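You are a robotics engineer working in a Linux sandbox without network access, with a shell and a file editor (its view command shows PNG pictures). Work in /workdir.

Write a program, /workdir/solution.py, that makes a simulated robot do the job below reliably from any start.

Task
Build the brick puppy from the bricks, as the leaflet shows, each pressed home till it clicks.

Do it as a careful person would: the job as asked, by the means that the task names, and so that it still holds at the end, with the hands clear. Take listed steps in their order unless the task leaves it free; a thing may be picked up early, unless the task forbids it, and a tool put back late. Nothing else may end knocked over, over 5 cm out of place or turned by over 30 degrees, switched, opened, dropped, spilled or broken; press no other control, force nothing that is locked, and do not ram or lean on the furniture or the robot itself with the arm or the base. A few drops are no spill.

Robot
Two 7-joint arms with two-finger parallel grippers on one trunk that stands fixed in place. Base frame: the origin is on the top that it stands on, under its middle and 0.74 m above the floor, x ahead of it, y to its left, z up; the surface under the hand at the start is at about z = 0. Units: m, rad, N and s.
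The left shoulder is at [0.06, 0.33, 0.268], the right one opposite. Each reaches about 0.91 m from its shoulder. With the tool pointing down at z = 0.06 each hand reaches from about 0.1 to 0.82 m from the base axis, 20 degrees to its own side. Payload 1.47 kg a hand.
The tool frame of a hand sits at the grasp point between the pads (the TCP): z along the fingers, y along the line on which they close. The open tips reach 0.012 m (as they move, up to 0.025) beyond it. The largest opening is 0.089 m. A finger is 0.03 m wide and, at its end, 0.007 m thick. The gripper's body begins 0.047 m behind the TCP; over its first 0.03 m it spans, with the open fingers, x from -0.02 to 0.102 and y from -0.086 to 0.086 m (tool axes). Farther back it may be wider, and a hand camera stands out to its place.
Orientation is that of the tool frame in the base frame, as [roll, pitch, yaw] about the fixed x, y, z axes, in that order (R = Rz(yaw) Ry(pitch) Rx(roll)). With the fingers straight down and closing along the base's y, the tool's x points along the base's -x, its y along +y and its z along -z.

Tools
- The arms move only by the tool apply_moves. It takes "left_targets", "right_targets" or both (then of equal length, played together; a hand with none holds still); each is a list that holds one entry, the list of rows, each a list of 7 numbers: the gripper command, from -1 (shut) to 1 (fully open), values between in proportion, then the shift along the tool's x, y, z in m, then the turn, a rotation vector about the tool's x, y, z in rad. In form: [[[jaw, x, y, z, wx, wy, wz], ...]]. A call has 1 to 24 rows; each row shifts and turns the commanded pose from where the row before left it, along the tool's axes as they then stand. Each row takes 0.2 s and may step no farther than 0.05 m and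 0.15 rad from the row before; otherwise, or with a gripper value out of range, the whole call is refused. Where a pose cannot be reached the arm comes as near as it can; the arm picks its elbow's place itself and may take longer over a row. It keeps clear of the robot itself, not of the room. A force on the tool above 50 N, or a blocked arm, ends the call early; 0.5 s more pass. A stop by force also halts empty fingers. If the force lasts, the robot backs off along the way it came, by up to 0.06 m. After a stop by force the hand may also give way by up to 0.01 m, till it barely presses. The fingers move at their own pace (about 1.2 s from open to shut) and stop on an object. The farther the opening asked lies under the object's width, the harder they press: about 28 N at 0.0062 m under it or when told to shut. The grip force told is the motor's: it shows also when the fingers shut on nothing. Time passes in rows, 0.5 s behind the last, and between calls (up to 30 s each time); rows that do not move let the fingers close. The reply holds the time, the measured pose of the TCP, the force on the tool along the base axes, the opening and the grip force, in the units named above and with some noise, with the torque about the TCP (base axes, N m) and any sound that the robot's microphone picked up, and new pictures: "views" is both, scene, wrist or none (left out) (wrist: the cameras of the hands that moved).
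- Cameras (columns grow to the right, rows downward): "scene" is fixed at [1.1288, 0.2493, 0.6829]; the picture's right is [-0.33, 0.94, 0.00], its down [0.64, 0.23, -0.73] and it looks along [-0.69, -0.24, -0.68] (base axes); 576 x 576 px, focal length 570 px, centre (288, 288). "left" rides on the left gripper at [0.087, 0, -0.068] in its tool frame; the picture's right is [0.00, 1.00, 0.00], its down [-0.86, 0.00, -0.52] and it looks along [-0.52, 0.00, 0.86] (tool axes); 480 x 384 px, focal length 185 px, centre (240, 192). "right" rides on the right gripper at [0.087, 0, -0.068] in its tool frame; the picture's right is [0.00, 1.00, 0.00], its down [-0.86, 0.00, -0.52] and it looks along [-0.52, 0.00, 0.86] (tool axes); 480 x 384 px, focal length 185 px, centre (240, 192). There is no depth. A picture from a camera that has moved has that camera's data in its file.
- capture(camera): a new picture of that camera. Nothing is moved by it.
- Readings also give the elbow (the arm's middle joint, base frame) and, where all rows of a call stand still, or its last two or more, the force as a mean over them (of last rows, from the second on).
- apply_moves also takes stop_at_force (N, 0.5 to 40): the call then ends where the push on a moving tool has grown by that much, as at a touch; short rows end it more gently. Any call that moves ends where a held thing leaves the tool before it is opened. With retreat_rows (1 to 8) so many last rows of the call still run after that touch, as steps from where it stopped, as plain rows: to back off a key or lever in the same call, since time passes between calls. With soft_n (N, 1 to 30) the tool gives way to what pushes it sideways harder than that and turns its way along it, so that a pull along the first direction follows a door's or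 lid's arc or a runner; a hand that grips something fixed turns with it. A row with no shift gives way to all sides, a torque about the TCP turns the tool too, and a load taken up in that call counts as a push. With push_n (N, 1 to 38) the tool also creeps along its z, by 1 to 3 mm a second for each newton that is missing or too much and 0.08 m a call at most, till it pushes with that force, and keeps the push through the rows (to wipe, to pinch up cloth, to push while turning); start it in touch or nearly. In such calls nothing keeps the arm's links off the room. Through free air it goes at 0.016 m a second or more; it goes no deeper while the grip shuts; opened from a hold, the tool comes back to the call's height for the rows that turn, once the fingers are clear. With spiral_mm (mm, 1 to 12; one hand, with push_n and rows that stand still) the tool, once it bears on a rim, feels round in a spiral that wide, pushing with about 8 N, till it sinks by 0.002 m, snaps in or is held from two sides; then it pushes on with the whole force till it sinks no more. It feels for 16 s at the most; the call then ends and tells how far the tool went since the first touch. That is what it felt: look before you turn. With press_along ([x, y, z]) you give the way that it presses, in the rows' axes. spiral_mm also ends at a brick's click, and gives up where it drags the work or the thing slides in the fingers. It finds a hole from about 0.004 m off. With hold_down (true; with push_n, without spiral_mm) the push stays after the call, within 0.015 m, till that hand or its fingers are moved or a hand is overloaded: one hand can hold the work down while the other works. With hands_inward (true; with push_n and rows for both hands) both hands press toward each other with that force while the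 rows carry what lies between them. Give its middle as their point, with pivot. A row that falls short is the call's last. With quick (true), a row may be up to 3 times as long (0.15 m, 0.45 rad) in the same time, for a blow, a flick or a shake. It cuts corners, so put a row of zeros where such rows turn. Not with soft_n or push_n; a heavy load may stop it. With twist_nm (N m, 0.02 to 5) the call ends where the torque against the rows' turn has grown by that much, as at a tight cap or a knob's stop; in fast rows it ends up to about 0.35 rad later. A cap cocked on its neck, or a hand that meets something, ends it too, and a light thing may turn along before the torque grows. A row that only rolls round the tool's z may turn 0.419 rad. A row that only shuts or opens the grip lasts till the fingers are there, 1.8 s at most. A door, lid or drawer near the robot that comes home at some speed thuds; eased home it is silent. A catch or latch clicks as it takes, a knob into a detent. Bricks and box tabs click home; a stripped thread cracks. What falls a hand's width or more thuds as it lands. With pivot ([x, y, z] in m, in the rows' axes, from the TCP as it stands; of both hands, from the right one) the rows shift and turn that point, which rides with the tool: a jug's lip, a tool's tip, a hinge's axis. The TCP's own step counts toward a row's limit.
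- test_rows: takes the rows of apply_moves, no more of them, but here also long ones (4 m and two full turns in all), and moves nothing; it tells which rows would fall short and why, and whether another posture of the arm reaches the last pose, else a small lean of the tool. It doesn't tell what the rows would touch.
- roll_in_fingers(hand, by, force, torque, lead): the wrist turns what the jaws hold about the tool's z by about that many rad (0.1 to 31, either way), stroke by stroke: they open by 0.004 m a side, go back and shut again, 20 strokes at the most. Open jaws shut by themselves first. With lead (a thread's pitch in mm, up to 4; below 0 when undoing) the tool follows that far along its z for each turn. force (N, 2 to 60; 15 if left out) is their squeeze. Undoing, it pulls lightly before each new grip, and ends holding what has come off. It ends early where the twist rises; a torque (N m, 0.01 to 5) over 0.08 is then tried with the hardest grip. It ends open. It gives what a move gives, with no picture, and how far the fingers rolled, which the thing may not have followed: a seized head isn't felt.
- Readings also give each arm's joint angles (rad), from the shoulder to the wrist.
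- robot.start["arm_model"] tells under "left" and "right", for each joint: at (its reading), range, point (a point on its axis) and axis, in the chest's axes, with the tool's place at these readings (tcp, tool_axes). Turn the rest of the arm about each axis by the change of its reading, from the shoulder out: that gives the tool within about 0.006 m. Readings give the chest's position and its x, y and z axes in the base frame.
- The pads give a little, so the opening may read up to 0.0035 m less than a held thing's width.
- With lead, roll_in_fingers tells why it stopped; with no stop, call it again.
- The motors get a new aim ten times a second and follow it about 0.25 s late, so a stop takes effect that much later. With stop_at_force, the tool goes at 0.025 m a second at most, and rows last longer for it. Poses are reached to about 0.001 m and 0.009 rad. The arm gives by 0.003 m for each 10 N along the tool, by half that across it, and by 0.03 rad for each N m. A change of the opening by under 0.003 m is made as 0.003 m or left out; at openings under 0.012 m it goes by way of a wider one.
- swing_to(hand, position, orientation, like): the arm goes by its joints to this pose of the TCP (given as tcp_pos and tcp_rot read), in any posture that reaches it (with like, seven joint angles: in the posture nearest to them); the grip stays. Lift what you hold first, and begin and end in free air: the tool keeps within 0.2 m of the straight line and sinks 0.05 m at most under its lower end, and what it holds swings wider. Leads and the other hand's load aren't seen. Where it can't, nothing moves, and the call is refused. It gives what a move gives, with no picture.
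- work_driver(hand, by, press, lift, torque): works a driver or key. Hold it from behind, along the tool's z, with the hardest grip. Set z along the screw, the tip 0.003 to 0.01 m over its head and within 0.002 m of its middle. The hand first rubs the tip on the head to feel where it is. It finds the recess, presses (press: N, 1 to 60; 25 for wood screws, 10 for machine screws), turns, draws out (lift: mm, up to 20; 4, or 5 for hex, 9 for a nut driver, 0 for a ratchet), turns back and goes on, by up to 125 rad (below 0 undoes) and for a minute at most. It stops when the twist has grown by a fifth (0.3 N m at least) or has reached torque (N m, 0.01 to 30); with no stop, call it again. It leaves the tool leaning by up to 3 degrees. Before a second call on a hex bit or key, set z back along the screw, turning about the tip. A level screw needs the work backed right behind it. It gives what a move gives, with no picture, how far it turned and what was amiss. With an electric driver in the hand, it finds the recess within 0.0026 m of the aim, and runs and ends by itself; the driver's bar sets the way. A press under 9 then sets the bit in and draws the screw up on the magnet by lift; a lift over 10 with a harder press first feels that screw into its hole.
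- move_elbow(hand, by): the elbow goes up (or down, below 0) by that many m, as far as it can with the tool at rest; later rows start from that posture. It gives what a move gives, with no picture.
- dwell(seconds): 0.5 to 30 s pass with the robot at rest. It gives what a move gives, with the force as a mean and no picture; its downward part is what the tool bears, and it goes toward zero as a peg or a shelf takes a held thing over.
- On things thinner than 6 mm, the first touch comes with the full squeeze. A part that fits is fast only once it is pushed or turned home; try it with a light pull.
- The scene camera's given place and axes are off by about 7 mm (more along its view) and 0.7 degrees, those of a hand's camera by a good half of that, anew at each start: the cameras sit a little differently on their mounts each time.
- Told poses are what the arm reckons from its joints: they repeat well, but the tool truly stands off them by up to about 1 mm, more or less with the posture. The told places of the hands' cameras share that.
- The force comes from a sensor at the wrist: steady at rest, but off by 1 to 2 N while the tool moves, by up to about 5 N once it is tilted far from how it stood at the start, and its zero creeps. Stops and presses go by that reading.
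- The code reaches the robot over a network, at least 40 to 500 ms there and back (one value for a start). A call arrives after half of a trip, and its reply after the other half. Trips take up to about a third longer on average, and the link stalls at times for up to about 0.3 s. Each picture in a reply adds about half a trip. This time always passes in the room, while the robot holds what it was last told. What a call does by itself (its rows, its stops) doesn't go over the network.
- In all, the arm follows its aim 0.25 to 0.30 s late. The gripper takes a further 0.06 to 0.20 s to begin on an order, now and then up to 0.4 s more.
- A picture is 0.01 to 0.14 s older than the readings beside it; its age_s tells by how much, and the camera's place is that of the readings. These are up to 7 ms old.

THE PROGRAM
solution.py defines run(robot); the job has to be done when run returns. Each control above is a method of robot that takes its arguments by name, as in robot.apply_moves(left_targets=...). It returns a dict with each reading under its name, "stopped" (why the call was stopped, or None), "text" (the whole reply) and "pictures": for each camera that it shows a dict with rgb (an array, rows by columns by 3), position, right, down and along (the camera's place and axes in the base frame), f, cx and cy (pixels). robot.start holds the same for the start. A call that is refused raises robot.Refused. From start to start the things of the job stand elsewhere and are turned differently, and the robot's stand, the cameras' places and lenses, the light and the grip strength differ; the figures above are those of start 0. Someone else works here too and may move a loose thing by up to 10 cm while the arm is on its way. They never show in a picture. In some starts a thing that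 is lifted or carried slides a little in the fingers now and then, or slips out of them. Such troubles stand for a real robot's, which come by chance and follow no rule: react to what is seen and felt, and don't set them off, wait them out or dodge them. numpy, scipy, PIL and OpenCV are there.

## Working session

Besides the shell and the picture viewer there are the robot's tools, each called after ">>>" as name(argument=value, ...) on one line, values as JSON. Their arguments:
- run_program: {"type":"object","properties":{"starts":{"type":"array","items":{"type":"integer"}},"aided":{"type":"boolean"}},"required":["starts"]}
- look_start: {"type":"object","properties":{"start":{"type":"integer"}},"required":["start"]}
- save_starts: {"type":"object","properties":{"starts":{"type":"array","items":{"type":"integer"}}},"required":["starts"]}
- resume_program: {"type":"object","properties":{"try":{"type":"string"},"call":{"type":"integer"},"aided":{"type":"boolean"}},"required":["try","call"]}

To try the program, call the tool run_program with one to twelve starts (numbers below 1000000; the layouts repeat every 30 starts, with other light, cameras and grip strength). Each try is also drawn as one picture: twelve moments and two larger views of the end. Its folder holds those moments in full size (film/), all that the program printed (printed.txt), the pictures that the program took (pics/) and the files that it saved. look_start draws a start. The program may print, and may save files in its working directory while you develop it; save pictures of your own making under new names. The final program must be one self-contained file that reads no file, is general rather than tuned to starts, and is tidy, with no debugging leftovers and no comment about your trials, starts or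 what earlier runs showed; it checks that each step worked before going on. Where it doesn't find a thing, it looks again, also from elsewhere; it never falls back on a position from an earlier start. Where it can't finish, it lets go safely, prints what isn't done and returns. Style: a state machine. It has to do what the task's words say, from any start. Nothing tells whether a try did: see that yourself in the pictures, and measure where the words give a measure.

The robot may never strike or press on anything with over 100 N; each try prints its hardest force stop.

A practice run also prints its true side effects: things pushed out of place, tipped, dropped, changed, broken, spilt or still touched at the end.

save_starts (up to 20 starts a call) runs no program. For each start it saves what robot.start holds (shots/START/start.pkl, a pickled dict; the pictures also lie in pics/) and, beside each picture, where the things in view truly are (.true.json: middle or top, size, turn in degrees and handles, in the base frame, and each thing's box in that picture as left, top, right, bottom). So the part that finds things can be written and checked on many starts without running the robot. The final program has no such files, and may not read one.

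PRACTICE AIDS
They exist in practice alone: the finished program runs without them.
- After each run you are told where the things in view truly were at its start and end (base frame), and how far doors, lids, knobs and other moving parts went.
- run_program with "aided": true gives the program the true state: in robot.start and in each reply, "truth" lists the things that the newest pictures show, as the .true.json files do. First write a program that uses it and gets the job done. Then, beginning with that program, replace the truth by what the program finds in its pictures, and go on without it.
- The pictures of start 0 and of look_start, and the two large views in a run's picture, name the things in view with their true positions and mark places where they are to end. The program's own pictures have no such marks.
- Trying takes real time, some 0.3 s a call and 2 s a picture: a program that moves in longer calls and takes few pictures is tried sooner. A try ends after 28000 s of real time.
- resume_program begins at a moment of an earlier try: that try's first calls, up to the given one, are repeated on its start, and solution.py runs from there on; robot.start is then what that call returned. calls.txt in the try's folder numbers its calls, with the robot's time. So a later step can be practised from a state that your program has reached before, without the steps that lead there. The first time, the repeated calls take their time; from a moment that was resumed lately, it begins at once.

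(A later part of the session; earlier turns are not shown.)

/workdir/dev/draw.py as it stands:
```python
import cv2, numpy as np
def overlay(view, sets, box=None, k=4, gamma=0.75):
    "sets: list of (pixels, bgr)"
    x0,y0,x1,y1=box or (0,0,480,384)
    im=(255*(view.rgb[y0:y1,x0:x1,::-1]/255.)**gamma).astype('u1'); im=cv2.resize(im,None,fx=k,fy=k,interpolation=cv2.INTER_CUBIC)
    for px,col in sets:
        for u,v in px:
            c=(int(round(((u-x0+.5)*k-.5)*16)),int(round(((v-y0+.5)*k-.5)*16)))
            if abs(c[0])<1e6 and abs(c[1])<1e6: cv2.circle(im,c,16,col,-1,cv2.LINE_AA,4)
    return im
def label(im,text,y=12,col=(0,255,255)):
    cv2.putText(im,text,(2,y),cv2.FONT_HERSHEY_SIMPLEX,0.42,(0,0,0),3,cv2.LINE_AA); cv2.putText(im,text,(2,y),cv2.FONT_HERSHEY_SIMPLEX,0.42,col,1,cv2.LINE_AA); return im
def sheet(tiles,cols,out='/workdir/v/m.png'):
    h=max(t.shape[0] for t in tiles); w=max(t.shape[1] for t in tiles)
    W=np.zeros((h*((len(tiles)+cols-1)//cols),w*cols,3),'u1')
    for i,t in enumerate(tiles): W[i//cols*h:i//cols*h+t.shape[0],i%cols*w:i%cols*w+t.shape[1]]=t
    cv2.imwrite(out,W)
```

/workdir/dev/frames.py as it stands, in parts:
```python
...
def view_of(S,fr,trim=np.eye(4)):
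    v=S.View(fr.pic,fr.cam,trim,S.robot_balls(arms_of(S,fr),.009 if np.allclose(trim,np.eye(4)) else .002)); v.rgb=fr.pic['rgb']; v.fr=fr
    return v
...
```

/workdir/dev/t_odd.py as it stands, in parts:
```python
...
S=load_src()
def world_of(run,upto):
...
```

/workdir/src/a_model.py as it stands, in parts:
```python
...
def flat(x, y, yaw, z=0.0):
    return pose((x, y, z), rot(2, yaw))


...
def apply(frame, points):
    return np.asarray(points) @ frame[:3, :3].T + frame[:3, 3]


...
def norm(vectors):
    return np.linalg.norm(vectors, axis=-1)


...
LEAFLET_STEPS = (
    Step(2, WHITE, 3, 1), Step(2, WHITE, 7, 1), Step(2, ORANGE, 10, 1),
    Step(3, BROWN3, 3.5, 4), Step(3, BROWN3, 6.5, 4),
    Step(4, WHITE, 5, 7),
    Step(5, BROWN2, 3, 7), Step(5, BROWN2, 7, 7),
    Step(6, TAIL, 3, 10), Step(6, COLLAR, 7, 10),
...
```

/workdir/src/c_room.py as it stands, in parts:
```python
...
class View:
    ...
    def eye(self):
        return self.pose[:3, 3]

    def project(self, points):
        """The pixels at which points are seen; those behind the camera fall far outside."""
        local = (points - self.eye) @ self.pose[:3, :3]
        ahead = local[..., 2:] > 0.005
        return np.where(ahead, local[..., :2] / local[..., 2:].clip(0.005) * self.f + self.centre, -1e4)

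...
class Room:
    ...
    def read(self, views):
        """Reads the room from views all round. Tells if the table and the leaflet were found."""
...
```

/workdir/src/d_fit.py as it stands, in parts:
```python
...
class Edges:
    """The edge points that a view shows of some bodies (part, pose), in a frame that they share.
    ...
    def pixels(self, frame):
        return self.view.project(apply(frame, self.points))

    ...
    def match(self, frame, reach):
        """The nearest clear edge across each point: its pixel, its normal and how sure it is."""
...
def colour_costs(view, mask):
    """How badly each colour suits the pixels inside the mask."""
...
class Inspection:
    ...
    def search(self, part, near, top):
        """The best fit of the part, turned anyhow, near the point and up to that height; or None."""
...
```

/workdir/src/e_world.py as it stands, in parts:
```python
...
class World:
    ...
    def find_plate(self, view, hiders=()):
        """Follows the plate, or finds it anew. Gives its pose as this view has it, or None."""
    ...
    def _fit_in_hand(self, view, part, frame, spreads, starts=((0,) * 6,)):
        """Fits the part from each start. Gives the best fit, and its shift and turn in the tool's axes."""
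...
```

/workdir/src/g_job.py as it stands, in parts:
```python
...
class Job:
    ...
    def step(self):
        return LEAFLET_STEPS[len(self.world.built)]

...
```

```bash
cd /workdir && export OMP_NUM_THREADS=1 && cat dev/t_odd.py | head -30; cat > dev/t_conf.py <<'E'
"""t_conf.py runs... : the numbers behind confirm at each CHECK picture after letting go."""
import sys; sys.path.insert(0,'/workdir/dev')
from t_odd import *
from draw import *
cv2.setNumThreads(1); tiles=[]
for d in sorted(sum([glob.glob('/workdir/runs/'+a+'*') for a in sys.argv[2:]],[])):
    run=os.path.basename(d); F,W=world_of(run,10**6); plates={}; call=0
    for l in open(d+'/notes.txt'):
        m=re.match(r'  #(\d+)',l)
        if m: call=int(m.group(1))
        if l.startswith('SAW find_plate (a'):
            v=[float(x) for x in re.findall(r'-?\d+\.\d*(?:e-?\d+)?',l)]; last=S.flat(v[0],v[1],v[3])
        if l.startswith('SAW confirm'): plates[call]=last
    for f in F:
        if f.call in plates and (sys.argv[1]=='all' or f.n==int(sys.argv[1])):
            v=view_of(S,f,W.trims.get(f.cam,np.eye(4))); W.plate=plates[f.call]; W.plate_doubt=.2; W.built=list(S.LEAFLET_STEPS[:f.n]); step=S.LEAFLET_STEPS[f.n]
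            plate=W.find_plate(v,[(step.part,W.plate@step.place)])
            if plate is None: print(run,f.call,'no plate'); continue
            fit,x=W._fit_in_hand(v,step.part,plate@step.place,S.HELD_SPREADS); c=S.colour_costs(v,fit.mask)
            print(run[-3:],f.call,f.n,'o%.2f m%.0f x%.1f c%.1f'%(fit.outer,fit.merit,1e3*S.norm(x[:2]),c[step.part.colour]-min(c.values())),min(c,key=c.get),flush=True)
            px,py=np.clip(v.project(S.apply(fit.pose,step.part.middle)).astype(int),80,(400,304))
            tiles.append(label(overlay(v,[(S.Edges(v,fit.pose,[(step.part,np.eye(4))],v.clear).pixels(fit.pose)[::2],(255,255,0))],(px-80,py-80,px+80,py+80),2),'%s %d'%(run[-3:],f.call)))
sheet(tiles[:12],4)
E
timeout 500 python dev/t_conf.py 11 018_start96 018_start97 018_start98 018_start99
```

```text
import sys; sys.path.insert(0,'/workdir/dev')
from frames import *; from draw import *
import time
S=load_src()
def world_of(run,upto):
    "world as at that call: room, trims, plate, built"
    F=frames_of(run); W=S.World(arms_of(S,F[1])); W.survey([view_of(S,f) for f in F if f.state=='SURVEY'])
    groups=[]
    for a,f in zip(F,F[1:]):
        if f.state=='CALIBRATE' and f.call<upto:
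            if a.state!='CALIBRATE' or a.cam!=f.cam: groups.append([])
            groups[-1].append(f)
    for g in groups:
        if g[0].cam in W.trims: continue
        W.built=list(S.LEAFLET_STEPS[:g[0].n]); vs=[view_of(S,f) for f in g]
        if not W.calibrate(g[0].cam,vs): W.calibrate(g[0].cam,vs[:4]) or W.calibrate(g[0].cam,vs[-4:])
    return F,W
if __name__=='__main__':
    F,W=world_of('016_start42',139); print(list(W.trims))
    fs=[f for f in F if 139<=f.call<=145]; W.built=list(S.LEAFLET_STEPS[:fs[0].n]); V=[view_of(S,f,W.trims[f.cam]) for f in fs]
    for v in V: W.scan(v)
    part=S.ORANGE; near=np.array([.3,-.27,0]); t=time.time()
    I=S.Inspection(V,[W._table_top(v) for v in V],part.colour)
    for b in W.placed_structure(): I.explain(*b)
    for p in W.pieces:
        f=I.fit(p.part,p.pose,S.UPRIGHT_SPREADS); print(p.part.name,p.pose[:3,3],'%.2f %.0f'%(f.outer,f.merit))
    print(time.time()-t); t=time.time()
    f=I.search(part,near,.08); print(time.time()-t, S.apply(f.pose,[0,0,part.full_height/2]),np.degrees([S.yaw_of(f.pose),S.tilt_of(f.pose)]),f.outer,f.merit)
    tiles=[]
    for v,c,e in zip(V,I.clears,I.evidences):
t96 678 11 o0.73 m177 x1.1 c0.0 black
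t96 680 11 o0.71 m214 x1.2 c0.0 black
t96 682 11 o0.60 m227 x1.2 c0.0 black
t96 684 11 o0.68 m292 x1.0 c0.0 black
t97 473 11 o0.68 m136 x0.3 c0.0 black
t98 475 11 o0.64 m187 x0.3 c0.0 black
t99 536 11 o0.56 m146 x0.1 c0.0 black
```

View /workdir/v/m.png

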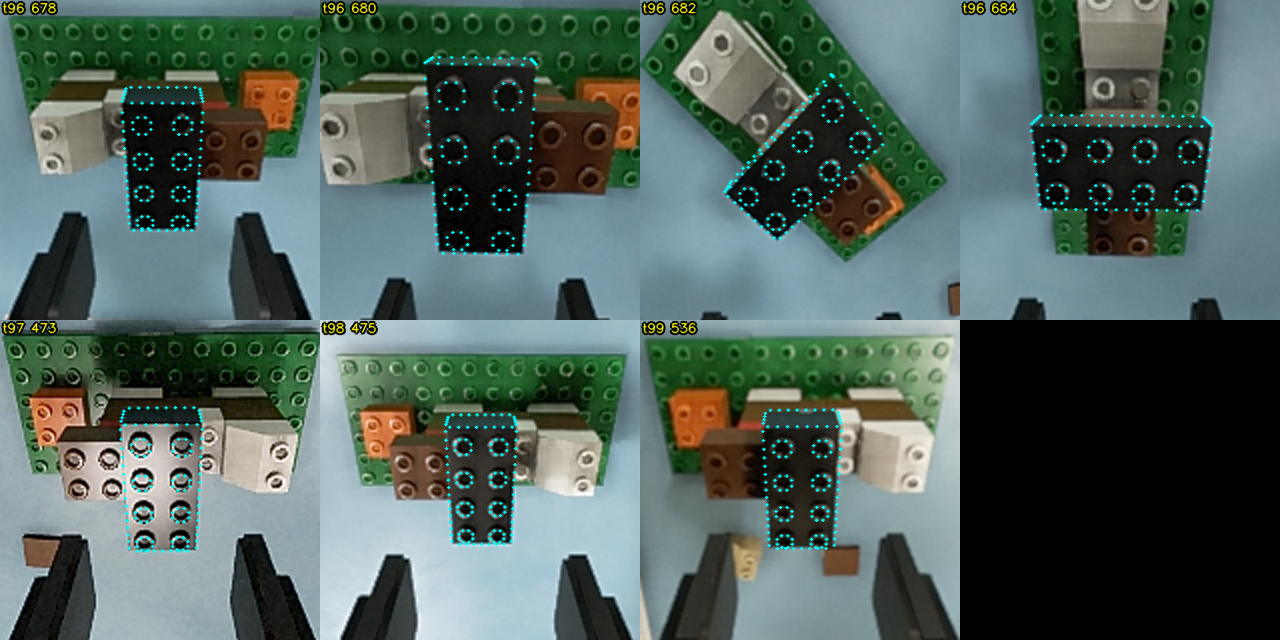

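```bash
cd /workdir && grep -n "heard\|^STATE PRESS\|^STATE CHECK" runs/018_start103/notes.txt | awk '{ if ($0 ~ /STATE/) printf "%s%s ", substr($2,1,7), $3; else printf "[%s] ", $NF }'; echo; python - <<'E'
import re
L=open('/workdir/runs/018_start103/notes.txt').read().split('\n')
for n in (3,7):
    on=False
    for l in L:
        if l.startswith('STATE PRESS %d '%n): on=True
        if l.startswith('STATE CHOOSE'): on=False
        if on and not l.startswith('SAW'): print(re.sub(r'apply |w 0\.|\["stopped.*',' ',l)[:130])
E
```

```text
PRESS0 [click']] CHECK0 PRESS1 [click']] CHECK1 PRESS2 [click']] CHECK2 PRESS3 PRESS3 [click']] CHECK3 [pop']] PRESS4 [click']] CHECK4 PRESS5 [click']] [click']] CHECK5 PRESS6 [click']] CHECK6 PRESS7 PRESS7 [click']] CHECK7 PRESS8 [click']] CHECK8 PRESS9 [click']] CHECK9 PRESS10 [click']] CHECK10 PRESS11 [pop']] [pop']] [click']] CHECK11 PRESS12 [click']] CHECK12 PRESS13 [pop']] PRESS_T13 [click']] CHECK13 
STATE PRESS 3 brown 2x3 brick cpu 82 
GOAL 3 0 [ 0.5177 -0.1607  0.0588] ya 8659
  #202  right 405.8 {'stop_at_force': 3} [0.5179, -0.16, 0.0632] F [0.1, -0.5, 0.8]  0317  
  #203  right 407.1  [0.518, -0.1602, 0.0631] F [-0.6, -0.1, 5.5]  0317 
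  #204  right 408.4  [0.518, -0.1601, 0.063] F [-0.8, -0.7, 10.6]  0317 
  #205  right 409.6  [0.518, -0.1601, 0.0629] F [-0.4, -1.4, 15.1]  0317 
  #206  right 410.7  [0.518, -0.1601, 0.0628] F [-0.4, -0.7, 16.1]  0317 
  #207  right 411.8  [0.518, -0.1601, 0.0625] F [-0.8, -0.1, 19.2]  0317 
  #208  right 414.0  [0.5179, -0.1603, 0.062] F [0.1, -0.9, -0.3]  0317 
  #209  right 414.9  [0.5179, -0.1603, 0.0678] F [0.1, -0.4, 0.2]  0317 
  #210  right 415.8  [0.518, -0.1602, 0.068] F [-0.1, -0.4, 0.3]  0317 
STATE ALIGN 3 brown 2x3 brick cpu 82 
  #211  right 417.1  [0.518, -0.1603, 0.0679] F [0.0, -0.4, 0.2]  0317 
  #212  right 418.0  [0.5176, -0.1588, 0.068] F [0.3, -0.7, -0.3]  0317 
  #213  right 418.9  [0.5188, -0.1596, 0.0679] F [0.0, -0.6, 0.3]  0317 
  #214  right 419.8  [0.5181, -0.1602, 0.069] F [0.3, -0.2, 0.2]  0317 
  #215  right 420.6  [0.5179, -0.1589, 0.0675] F [0.3, -0.3, -0.4]  0317 
  #216  right 421.5  [0.518, -0.1604, 0.0689] F [0.5, -0.8, 0.1]  0317 
  #217  right 422.4  [0.5179, -0.1588, 0.0675] F [0.3, -0.4, 0.0]  0317 
  #218  right 423.3  [0.5189, -0.1597, 0.0686] F [0.1, -0.4, 0.1]  0317 
  #219  right 424.2  [0.5188, -0.1596, 0.0684] F [0.3, -0.3, 0.1]  0317 
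  #220  right 425.5  [0.5178, -0.1605, 0.0676] F [0.4, -0.7, 0.6]  0317 
  #221  right 426.4  [0.5179, -0.1587, 0.0674] F [0.1, -0.3, -0.1]  0317 
  #222  right 427.3  [0.518, -0.1604, 0.0684] F [0.4, -0.6, -0.1]  0317 
  #223  right 428.2  [0.5187, -0.1596, 0.0682] F [0.4, -0.5, 0.1]  0317 
  #224  right 429.0  [0.5187, -0.1597, 0.0682] F [0.2, -0.5, 0.0]  0317 
  #225  right 429.9  [0.5171, -0.1595, 0.067] F [0.2, -0.9, 0.0]  0317 
  #226  right 430.8  [0.5182, -0.1605, 0.0679] F [-0.1, -0.8, -0.2]  0317 
  #227  right 431.7  [0.5179, -0.159, 0.068] F [0.1, -0.6, 0.2]  0317 
  #228  right 432.6  [0.518, -0.1591, 0.0681] F [0.1, -0.8, 0.1]  0317 
  #229  right 433.9  [0.5181, -0.1606, 0.068] F [0.2, -0.5, 0.0]  0317 
  #230  right 434.8  [0.5188, -0.1596, 0.0689] F [0.3, -0.6, -0.1]  0317 
  #231  right 435.6  [0.5174, -0.1598, 0.0679] F [0.3, -0.8, -0.1]  0317 
  #232  right 436.5  [0.5175, -0.1598, 0.0679] F [-0.1, -0.7, -0.1]  0317 
  #233  right 437.4  [0.5185, -0.1599, 0.0687] F [0.0, -0.5, -0.2]  0317 
  #234  right 438.3  [0.5185, -0.1598, 0.0688] F [0.0, -0.5, -0.2]  0317 
  #235  right 439.2  [0.5172, -0.1599, 0.0679] F [0.1, -0.4, 0.1]  0317 
  #236  right 440.1  [0.5187, -0.1597, 0.0678] F [0.0, -0.4, -0.1]  0317 
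  #237  right 440.9  [0.5187, -0.1597, 0.0679] F [0.1, -0.5, 0.1]  0317 
  #238  right 442.4  [0.5172, -0.1596, 0.0677] F [0.3, -0.4, 0.1]  0317 
  #239  right 443.3  [0.5188, -0.1597, 0.0686] F [0.5, -0.6, 0.2]  0317 
  #240  right 444.2  [0.5173, -0.1598, 0.0684] F [0.2, -0.6, 0.4]  0317 
  #241  right 445.1  [0.5185, -0.1598, 0.0676] F [0.1, -0.6, 0.3]  0317 
  #242  right 446.0  [0.5182, -0.1597, 0.0681] F [0.1, -0.9, 0.5]  0317 
  #243  right 446.9  [0.5183, -0.1597, 0.0681] F [0.1, -0.5, 0.6]  0317 
STATE PRESS 3 brown 2x3 brick cpu 84 
GOAL 3 1 [ 0.5179 -0.1599  0.0589] ya 8642
  #244  right 449.9 {'stop_at_force': 3} [0.5182, -0.1597, 0.062] F [0.0, -0.7, 0.0]  0317  
  #245  right 451.2  [0.5181, -0.1598, 0.0616] F [1.3, -0.7, 3.0]  0317 
  #246  right 452.4  [0.5182, -0.1598, 0.0612] F [0.1, -0.6, 7.6]  0317 
  #247  right 453.7  [0.5182, -0.16, 0.0584] F [-0.1, -0.7, 8.0]  0317 ['heard: click']
  #248  right 455.0  [0.5176, -0.1608, 0.0586] F [0.4, -0.2, 0.5]  0317 
STATE CHECK 3 brown 2x3 brick cpu 84 
  #249  right 455.9  [0.5178, -0.1603, 0.0586] F [0.5, -0.3, 0.3]  0317 ['heard: pop']
BIAS 3 right [ 0.64 -0.13 -0.41] [-0. -1.  1.]
  #250  right 457.8  [0.5178, -0.1604, 0.0586] F [0.4, -0.5, -0.1]  0465 
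  #251  right 459.1  [0.5182, -0.1607, 0.1139] F [0.4, -0.7, 0.6]  0465 
  #252  right 460.0  [0.5182, -0.1606, 0.1134] F [0.5, -0.8, 0.5]  0465 
STATE PRESS 7 brown 2x2 brick cpu 114 
GOAL 7 0 [ 0.5546 -0.1167  0.0773] yaw -2.2627
  #397  right 700.9 {'stop_at_force': 3} [0.5549, -0.1163, 0.0816] F [0.4, -0.7, 0.9]  0317  
  #398  right 702.2  [0.5549, -0.1164, 0.0816] F [-0.6, -0.7, 5.8]  0317 
  #399  right 703.4  [0.5549, -0.1164, 0.0816] F [-0.6, -1.5, 10.1]  0317 
  #400  right 704.7  [0.5549, -0.1164, 0.0816] F [-1.4, -1.6, 14.4]  0317 
  #401  right 706.0  [0.5548, -0.1164, 0.0816] F [-0.5, -1.8, 16.8]  0317 
  #402  right 707.0  [0.5548, -0.1165, 0.0815] F [0.2, -1.0, 17.6]  0317 
  #403  right 707.9  [0.5549, -0.1166, 0.0813] F [-0.5, -1.4, 19.2]  0317 
  #404  right 710.2  [0.5546, -0.117, 0.0808] F [-0.1, -0.9, 1.1]  0317 
  #405  right 711.1  [0.5545, -0.1171, 0.0863] F [0.3, -0.3, 0.3]  0317 
  #406  right 712.0  [0.5546, -0.1171, 0.0865] F [0.4, -0.7, 0.3]  0317 
STATE ALIGN 7 brown 2x2 brick cpu 114 
  #407  right 713.3  [0.5546, -0.1173, 0.0865] F [0.2, -0.6, 0.2]  0317 
  #408  right 714.2  [0.5538, -0.1176, 0.0865] F [0.2, -0.4, 0.1]  0317 
  #409  right 715.1  [0.5537, -0.1176, 0.0864] F [0.2, -0.3, 0.4]  0317 
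STATE PRESS 7 brown 2x2 brick cpu 115 
GOAL 7 1 [ 0.5539 -0.1175  0.0772] yaw -2.2477
  #410  right 717.9 {'stop_at_force': 3} [0.5535, -0.1175, 0.0804] F [0.1, -0.6, 0.6]  0317  
  #411  right 719.2  [0.5533, -0.1177, 0.0803] F [-0.5, -0.2, 5.4]  0317 
  #412  right 720.5  [0.5533, -0.1178, 0.0799] F [0.4, -0.3, 8.3]  0317 
  #413  right 721.8  [0.5536, -0.1177, 0.0776] F [-0.3, -0.6, 8.9]  0317 
  #414  right 723.1  [0.5534, -0.1177, 0.0774] F [-0.3, -1.2, 12.7]  0317 
  #415  right 724.4  [0.5534, -0.1176, 0.0774] F [-1.5, -1.3, 17.8]  0317 
  #416  right 725.4  [0.5533, -0.1176, 0.0773] F [-0.8, -0.3, 18.7]  0317 ['heard: click']
  #417  right 727.5  [0.5535, -0.118, 0.0774] F [-0.1, -1.0, 0.6]  0317 
STATE CHECK 7 brown 2x2 brick cpu 115 
  #418  right 728.4  [0.5537, -0.1177, 0.0774] F [0.0, -1.0, 0.3]  0317 
BIAS 7 right [ 0.03 -0.06  0.09] [ 1.  5. -8.]
  #419  right 730.3  [0.5537, -0.1177, 0.0773] F [0.3, -0.7, 0.0]  0465 
  #420  right 731.6  [0.5537, -0.1174, 0.132] F [0.1, -0.6, 0.0]  0465 
  #421  right 732.4  [0.5538, -0.1174, 0.1323] F [0.3, -0.8, 0.1]  0465 
```

```bash
cd /workdir && cat > dev/pops.py <<'E'
import re,glob,sys
for d in sorted(sum([glob.glob('/workdir/runs/'+a+'*') for a in sys.argv[1:]],[])):
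    st=''; out=[]; net=0
    for l in open(d+'/notes.txt'):
        if l.startswith('STATE'): st=l.split()[1][:7]+l.split()[2]; n=int(l.split()[2])
        m=re.search(r"heard: ([a-z, ]*)",l)
        if m:
            k=m.group(1); net+=k.count('click')-k.count('pop')
            if 'pop' in k or k.count('click')>1 or (out and out[-1][0]==n and 'click' in k) or (net>n+1):
                f=re.search(r'F (\[.*?\])',l).group(1)
                out.append((n,'%s %s %s %s net%+d'%(l.split()[0],st,k.replace(' ',''),f.replace(' ',''),net-n-1)))
    print(d[-12:],'net',net,'; '.join(o for _,o in out))
E
python dev/pops.py 016 018 | cut -c1-700; python dev/pops.py 017 | cut -c1-420
```

```text
/016_start35 net 14 
/016_start36 net 5 
/016_start37 net 14 
/016_start39 net 13 #442 PRESS11 pop [-0.1,-1.0,9.8] net-2; #447 PRESS11 click [0.2,-0.1,1.0] net-1
/016_start40 net 9 
/016_start41 net 14 
/016_start42 net 2 
/016_start43 net 14 
018_start100 net 14 
018_start101 net 14 
018_start102 net 14 #297 PRESS_T5 pop,click [0.1,0.2,0.2] net+0
018_start103 net 13 #249 CHECK3 pop [0.5,-0.3,0.3] net-1; #562 PRESS11 click,pop [0.1,-0.9,12.0] net-1; #563 PRESS11 click,pop [0.1,-1.5,16.0] net-1; #566 PRESS11 click [0.9,-0.7,0.8] net+0; #652 PRESS13 pop [-0.3,1.0,10.2] net-2; #666 PRESS_T13 click [-0.2,0.8,12.4] net-1
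018_start104 net 14 
/018_start95 net 14 
/018_start96 net 12 #702 SET_DOW11 pop,click [1.3,-1.3,2.6] net+0; #725 SET_DOW11 pop [0.3,-0.7,-0.3] net-1; #730 SET_DOW11 click [0.5,-0.4,-1.0] net+0; #731 SET_DOW11 pop [0.3,-1.3,-1.2] net-1; #753 SET_DOW11 click [0.3,-0.9,-0.6] net+0; #754 SET_DOW11 pop [0.3,-0.4,0.3] net-1; #755 FINISH11 click [0.7,-0.8,0.2] net+0
/018_start97 net 14 
/018_start98 net 14 
/018_start99 net 14 
/017_start74 net 14 
/017_start75 net 1 
/017_start76 net 7 
/017_start77 net 7 
/017_start78 net 8 
/017_start79 net 12 #2447 PRESS13 pop [-1.7,0.1,11.7] net-2; #2555 PRESS13 click [-0.7,-1.7,1.5] net-1; #3007 PRESS13 pop,click [-0.6,-0.8,1.7] net-1; #3016 PRESS13 pop [-1.1,0.2,18.2] net-2; #3018 PRESS13 click [-0.2,-1.2,1.4] net-1; #3027 PRESS13 pop [-2.8,-1.1,17.3] net-2; #3030 PRESS13 click [-0.8,-1.0,2.1] net-1; #3052 PRESS13 pop [-2.0,-1.2,12.2] net-2; #3057 PRESS13 click [-0.7,-1.2,1.8] net-1; #3100 PRESS13 p
/017_start80 net 13 #2240 PRESS13 pop,click [-1.6,0.5,9.6] net-1; #2253 PRESS13 pop [-2.1,0.5,0.3] net-2; #2258 PRESS13 click [-1.5,0.1,18.1] net-1; #2260 PRESS13 pop [-2.5,-0.1,2.5] net-2; #2297 PRESS13 pop,click [-2.9,0.9,15.2] net-2; #2390 PRESS13 click [-2.0,-0.2,16.5] net-1; #2393 PRESS13 pop [-2.7,-0.8,2.1] net-2; #2434 PRESS13 pop [-3.9,-1.4,16.4] net-3; #2436 PRESS13 click,pop [-3.1,0.6,18.7] net-3; #2586 PRE
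/017_start82 net 12 
```

```bash
cd /workdir && awk '/#649 /,/#700 /' runs/018_start103/notes.txt | grep -v "SAW [sh]" | sed -E 's/apply |w 0\.|\["stopped.*//g' | cut -c1-130; awk '/#440 /,/#456 /' runs/016_start39/notes.txt | grep -v "SAW" | sed -E 's/apply |w 0\.|\["stopped.*//g' | cut -c1-130
```

```text
  #649 left 1147.1 {'stop_at_force': 3} [0.5399, -0.1311, 0.1399] F [-0.2, 1.2, 1.1] 0317 
  #650 left 1148.4  [0.5395, -0.1307, 0.1399] F [0.7, 0.4, 4.5] 0317 
  #651 left 1149.7  [0.5395, -0.1308, 0.1396] F [-0.7, 1.6, 8.3] 0317 
  #652 left 1151.0  [0.5395, -0.1305, 0.1395] F [-0.3, 1.0, 10.2] 0317 ['heard: pop']
  #653 left 1152.3  [0.539, -0.1306, 0.138] F [-0.2, 0.2, 12.3] 0317 
  #654 left 1153.6  [0.5387, -0.1305, 0.138] F [0.1, 0.2, 15.6] 0317 
  #655 left 1154.8  [0.5387, -0.1305, 0.1379] F [-0.4, 0.8, 18.0] 0317 
  #656 left 1155.6  [0.5387, -0.1305, 0.1379] F [-1.0, 1.1, 19.6] 0317 
  #657 left 1158.1  [0.5386, -0.1302, 0.138] F [-0.7, 1.2, 3.1] 0317 
STATE PRESS_TOP 13 brown tile cpu 171 
  #658 left 1159.6  [0.5385, -0.1301, 0.1375] F [-0.2, 1.0, 0.5] 0455 
  #659 left 1160.6  [0.5397, -0.1313, 0.1517] F [0.0, 0.8, 0.5] 0455 
  #660 left 1162.3  [0.5397, -0.1313, 0.1517] F [0.0, 0.7, 0.3] 0033 
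  #661 left 1163.2  [0.5397, -0.131, 0.1497] F [0.0, 0.7, 0.8] 0033 
  #662 left 1166.4 {'stop_at_force': 3} [0.5398, -0.1313, 0.1419] F [-0.2, 0.5, 1.1] 0033 
  #663 left 1168.2  [0.539, -0.1307, 0.1413] F [-0.2, 0.7, 4.4] 0 
  #664 left 1169.5  [0.539, -0.1308, 0.1412] F [-0.7, 1.4, 7.4] 0 
  #665 left 1170.8  [0.5388, -0.1307, 0.1403] F [-0.3, 0.8, 9.6] 0 
  #666 left 1172.0  [0.5387, -0.1305, 0.1393] F [-0.2, 0.8, 12.4] 0 ['heard: click']
  #667 left 1173.3  [0.5385, -0.1304, 0.1393] F [0.2, 0.7, 15.8] 0 
  #668 left 1174.6  [0.5384, -0.1304, 0.1392] F [0.2, 0.4, 18.7] 0 
  #669 left 1175.9  [0.5383, -0.1304, 0.1391] F [-0.1, 0.5, 21.7] 0 
  #670 left 1177.2  [0.5383, -0.1303, 0.1391] F [0.1, 0.3, 23.9] 0 
  #671 left 1178.5  [0.5383, -0.1304, 0.139] F [-1.5, 1.8, 27.9] 0 
  #672 left 1179.6  [0.5382, -0.1303, 0.139] F [-0.4, 0.9, 28.5] 0 
  #673 left 1180.4  [0.5382, -0.1303, 0.1391] F [0.8, -0.3, 29.4] 0 
  #674 left 1183.9  [0.5386, -0.1309, 0.1399] F [-0.5, 2.2, 3.9] 0 
  #675 left 1185.6  [0.5386, -0.131, 0.1399] F [-0.4, 2.2, 3.9] 0 
  #676 left 1186.5  [0.5387, -0.1309, 0.1494] F [-0.3, 1.0, 0.2] 004 ['stopped in row 1 (left hand): the held thing left the tool;
  #677 left 1190.0 {'stop_at_force': 3} [0.5391, -0.1312, 0.1399] F [-0.6, 1.1, 1.1] 0 
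  #678 left 1191.8  [0.5386, -0.1307, 0.1399] F [-0.8, 1.3, 3.7] 0 
  #679 left 1193.1  [0.5385, -0.1307, 0.1398] F [-0.9, 1.6, 7.3] 0 
  #680 left 1194.4  [0.5383, -0.1305, 0.1397] F [1.1, -0.5, 9.9] 0 
  #681 left 1195.7  [0.5383, -0.1305, 0.1396] F [-0.4, 0.9, 13.4] 0 
  #682 left 1197.0  [0.5382, -0.1306, 0.1395] F [-1.0, 1.2, 17.0] 0 
  #683 left 1198.3  [0.5382, -0.1305, 0.1394] F [-0.8, 1.0, 20.4] 0 
  #684 left 1199.6  [0.5378, -0.1303, 0.1393] F [0.0, 1.5, 23.0] 0 
  #685 left 1200.8  [0.5378, -0.1303, 0.1392] F [-0.7, 0.9, 26.1] 0 
  #686 left 1202.1  [0.5378, -0.1304, 0.1391] F [-2.5, 2.5, 30.0] 0 
  #687 left 1203.4  [0.5376, -0.1302, 0.1391] F [-0.7, 1.1, 32.7] 0 
  #688 left 1204.5  [0.5374, -0.1302, 0.139] F [0.6, 1.5, 34.6] 0 
  #689 left 1205.5  [0.5375, -0.1301, 0.139] F [-0.7, 1.1, 35.9] 0 
  #690 left 1206.4  [0.5375, -0.1302, 0.139] F [-1.1, 1.5, 37.2] 0 
  #691 left 1210.7  [0.5374, -0.1301, 0.1397] F [0.9, 0.8, 3.3] 0 
  #692 left 1212.4  [0.5373, -0.1301, 0.1397] F [1.0, 0.8, 3.2] 0 
  #693 left 1213.3  [0.5357, -0.1304, 0.1452] F [-0.2, 0.9, -0.2] 004 ['stopped in row 1 (left hand): the held thing left the tool
  #694 left 1214.2  [0.5374, -0.1301, 0.1486] F [-0.2, 0.7, 0.2] 004 
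STATE CHECK 13 brown tile cpu 172 
  #695 left 1215.9  [0.5374, -0.13, 0.1487] F [-0.2, 0.7, 0.1] 0455 
  #696 left 1217.4  [0.5372, -0.1306, 0.2043] F [-0.4, 0.9, 0.4] 0455 
  #697 left 1218.2  [0.5372, -0.1302, 0.2038] F [-0.5, 0.7, 0.2] 0455 
SAW find_plate (array([ 0.5386, -0.1304,  0.    ]), np.float64(0.8954))
SAW confirm True
STATE CHOOSE 14  cpu 172 
STATE FINISH 14  cpu 172 
  #698 left 1220.1  [0.5372, -0.1302, 0.2634] F [-0.5, 0.7, 0.1] 0455 
  #440 right 785.8 {'stop_at_force': 3} [0.5581, -0.2023, 0.1263] F [0.7, -0.3, 0.4] 0316 
  #441 right 787.2  [0.5582, -0.2022, 0.1263] F [0.4, -0.5, 5.2] 0316 
  #442 right 788.6  [0.5582, -0.2024, 0.1262] F [-0.1, -1.0, 9.8] 0316 ['heard: pop']
  #443 right 790.1  [0.5579, -0.2026, 0.126] F [-0.2, 0.2, 12.6] 0316 
  #444 right 791.7  [0.5578, -0.2026, 0.126] F [-0.7, -0.1, 17.0] 0316 
  #445 right 793.0  [0.5576, -0.2027, 0.1259] F [0.5, 0.0, 17.7] 0316 
  #446 right 794.0  [0.5576, -0.2026, 0.1259] F [-0.3, -1.3, 19.8] 0316 
  #447 right 796.6  [0.5576, -0.2025, 0.126] F [0.2, -0.1, 1.0] 0316 ['heard: click']
STATE CHECK 11 black 2x4 brick cpu 96 
  #448 right 797.6  [0.5576, -0.2025, 0.126] F [0.0, -0.1, 0.5] 0316 
BIAS 11 right [0.81 0.06 3.79] [-4.  2. -1.]
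  #449 right 800.0  [0.5576, -0.2025, 0.1259] F [0.4, -0.1, 0.5] 0456 
  #450 right 801.4  [0.5578, -0.2025, 0.1808] F [0.0, 0.1, 0.3] 0456 
  #451 right 802.4  [0.5579, -0.2024, 0.1806] F [0.1, -0.1, 0.6] 0456 
  #452 swing right 804.0  [0.5283, -0.1752, 0.1537] F [0.3, -0.1, 0.4] 0456 
  #453 right 805.1  [0.5286, -0.1753, 0.1538] F [0.3, -0.2, 0.3] 0456 
STATE CHOOSE 12 beige slope cpu 97 
STATE APPROACH 12 beige slope cpu 97 
  #454 swing right 807.5  [0.5349, -0.1352, 0.1642] F [0.4, -0.2, 0.0] 0456 
  #455 swing right 809.1  [0.501, -0.0807, 0.1022] F [0.3, -0.1, 0.5] 0456 
  #456 right 810.2  [0.5014, -0.0811, 0.1026] F [0.3, 0.1, 0.4] 0456 
```

```bash
cd /workdir && head -20 dev/replay.py; ls runs/018_start103 | head; sed -n 695,699p runs/018_start103/calls.txt | cut -c1-150; cat dev/ed.py
```

```text
"""Runs the perception over the pictures of a recorded (aided) try."""
import sys; sys.path.insert(0,'/workdir/dev')
from frames import *; from draw import *
import time
S=load_src('a','b','c','d','e')
def score(W,f,known):
    "compare the world's pieces with the last known truth"
    txt=[]; used=set()
    for p in W.pieces:
        near=[k for k,(q,fr) in enumerate(known) if S.apart(fr,p.pose)<.025]
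        if not near: txt.append('FALSE %s at %s d%.2f'%(p.part.name,p.pose[:2,3].round(2),p.doubt)); continue
        q,fr=known[near[0]]; used.add(near[0])
        if q is not p.part: txt.append('%s->%s d%.2f'%(q.name,p.part.name,p.doubt))
        elif S.tilt_of(p.pose)>.1: txt.append('%s TUMBLED d%.2f'%(q.name,p.doubt))
        elif abs(S.wrap(S.yaw_of(fr)-S.yaw_of(p.pose),q.period))>.25: txt.append('%s yaw d%.2f'%(q.name,p.doubt))
    return txt+['MISSING %s'%q.name for k,(q,fr) in enumerate(known) if k not in used]
def replay(run,verbose=True):
    F=frames_of(run); W=S.World(None); V=[]; grip=None; stats=dict(grip=[],held=[],conf=[],absent=[],plate=[]); before=[]
    known=[(getattr(S,NAMES[t['name']]),S.flat(*t['centre'][:2],np.radians(t['yaw']))) for t in layout(int(run.split('start')[1])) if t['name'] in NAMES and 'base' not in t['name']]
    for i,f in enumerate(F):
calls.txt
film
film.png
log.pkl
notes.txt
pics
printed.txt
solution.py
695 1215.9 s apply_moves
696 1217.4 s apply_moves
697 1218.2 s apply_moves
698 1220.1 s apply_moves
def edit(p,*pairs):
    s=open(p).read()
    for a,b in pairs:
        assert s.count(a)==1,(p,a,s.count(a))
        s=s.replace(a,b)
    open(p,'w').write(s)
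def between(p,a,b,new):
    s=open(p).read(); i=s.index(a); j=s.index(b,i+1) if b else len(s)
    open(p,'w').write(s[:i]+new+s[j:])
```

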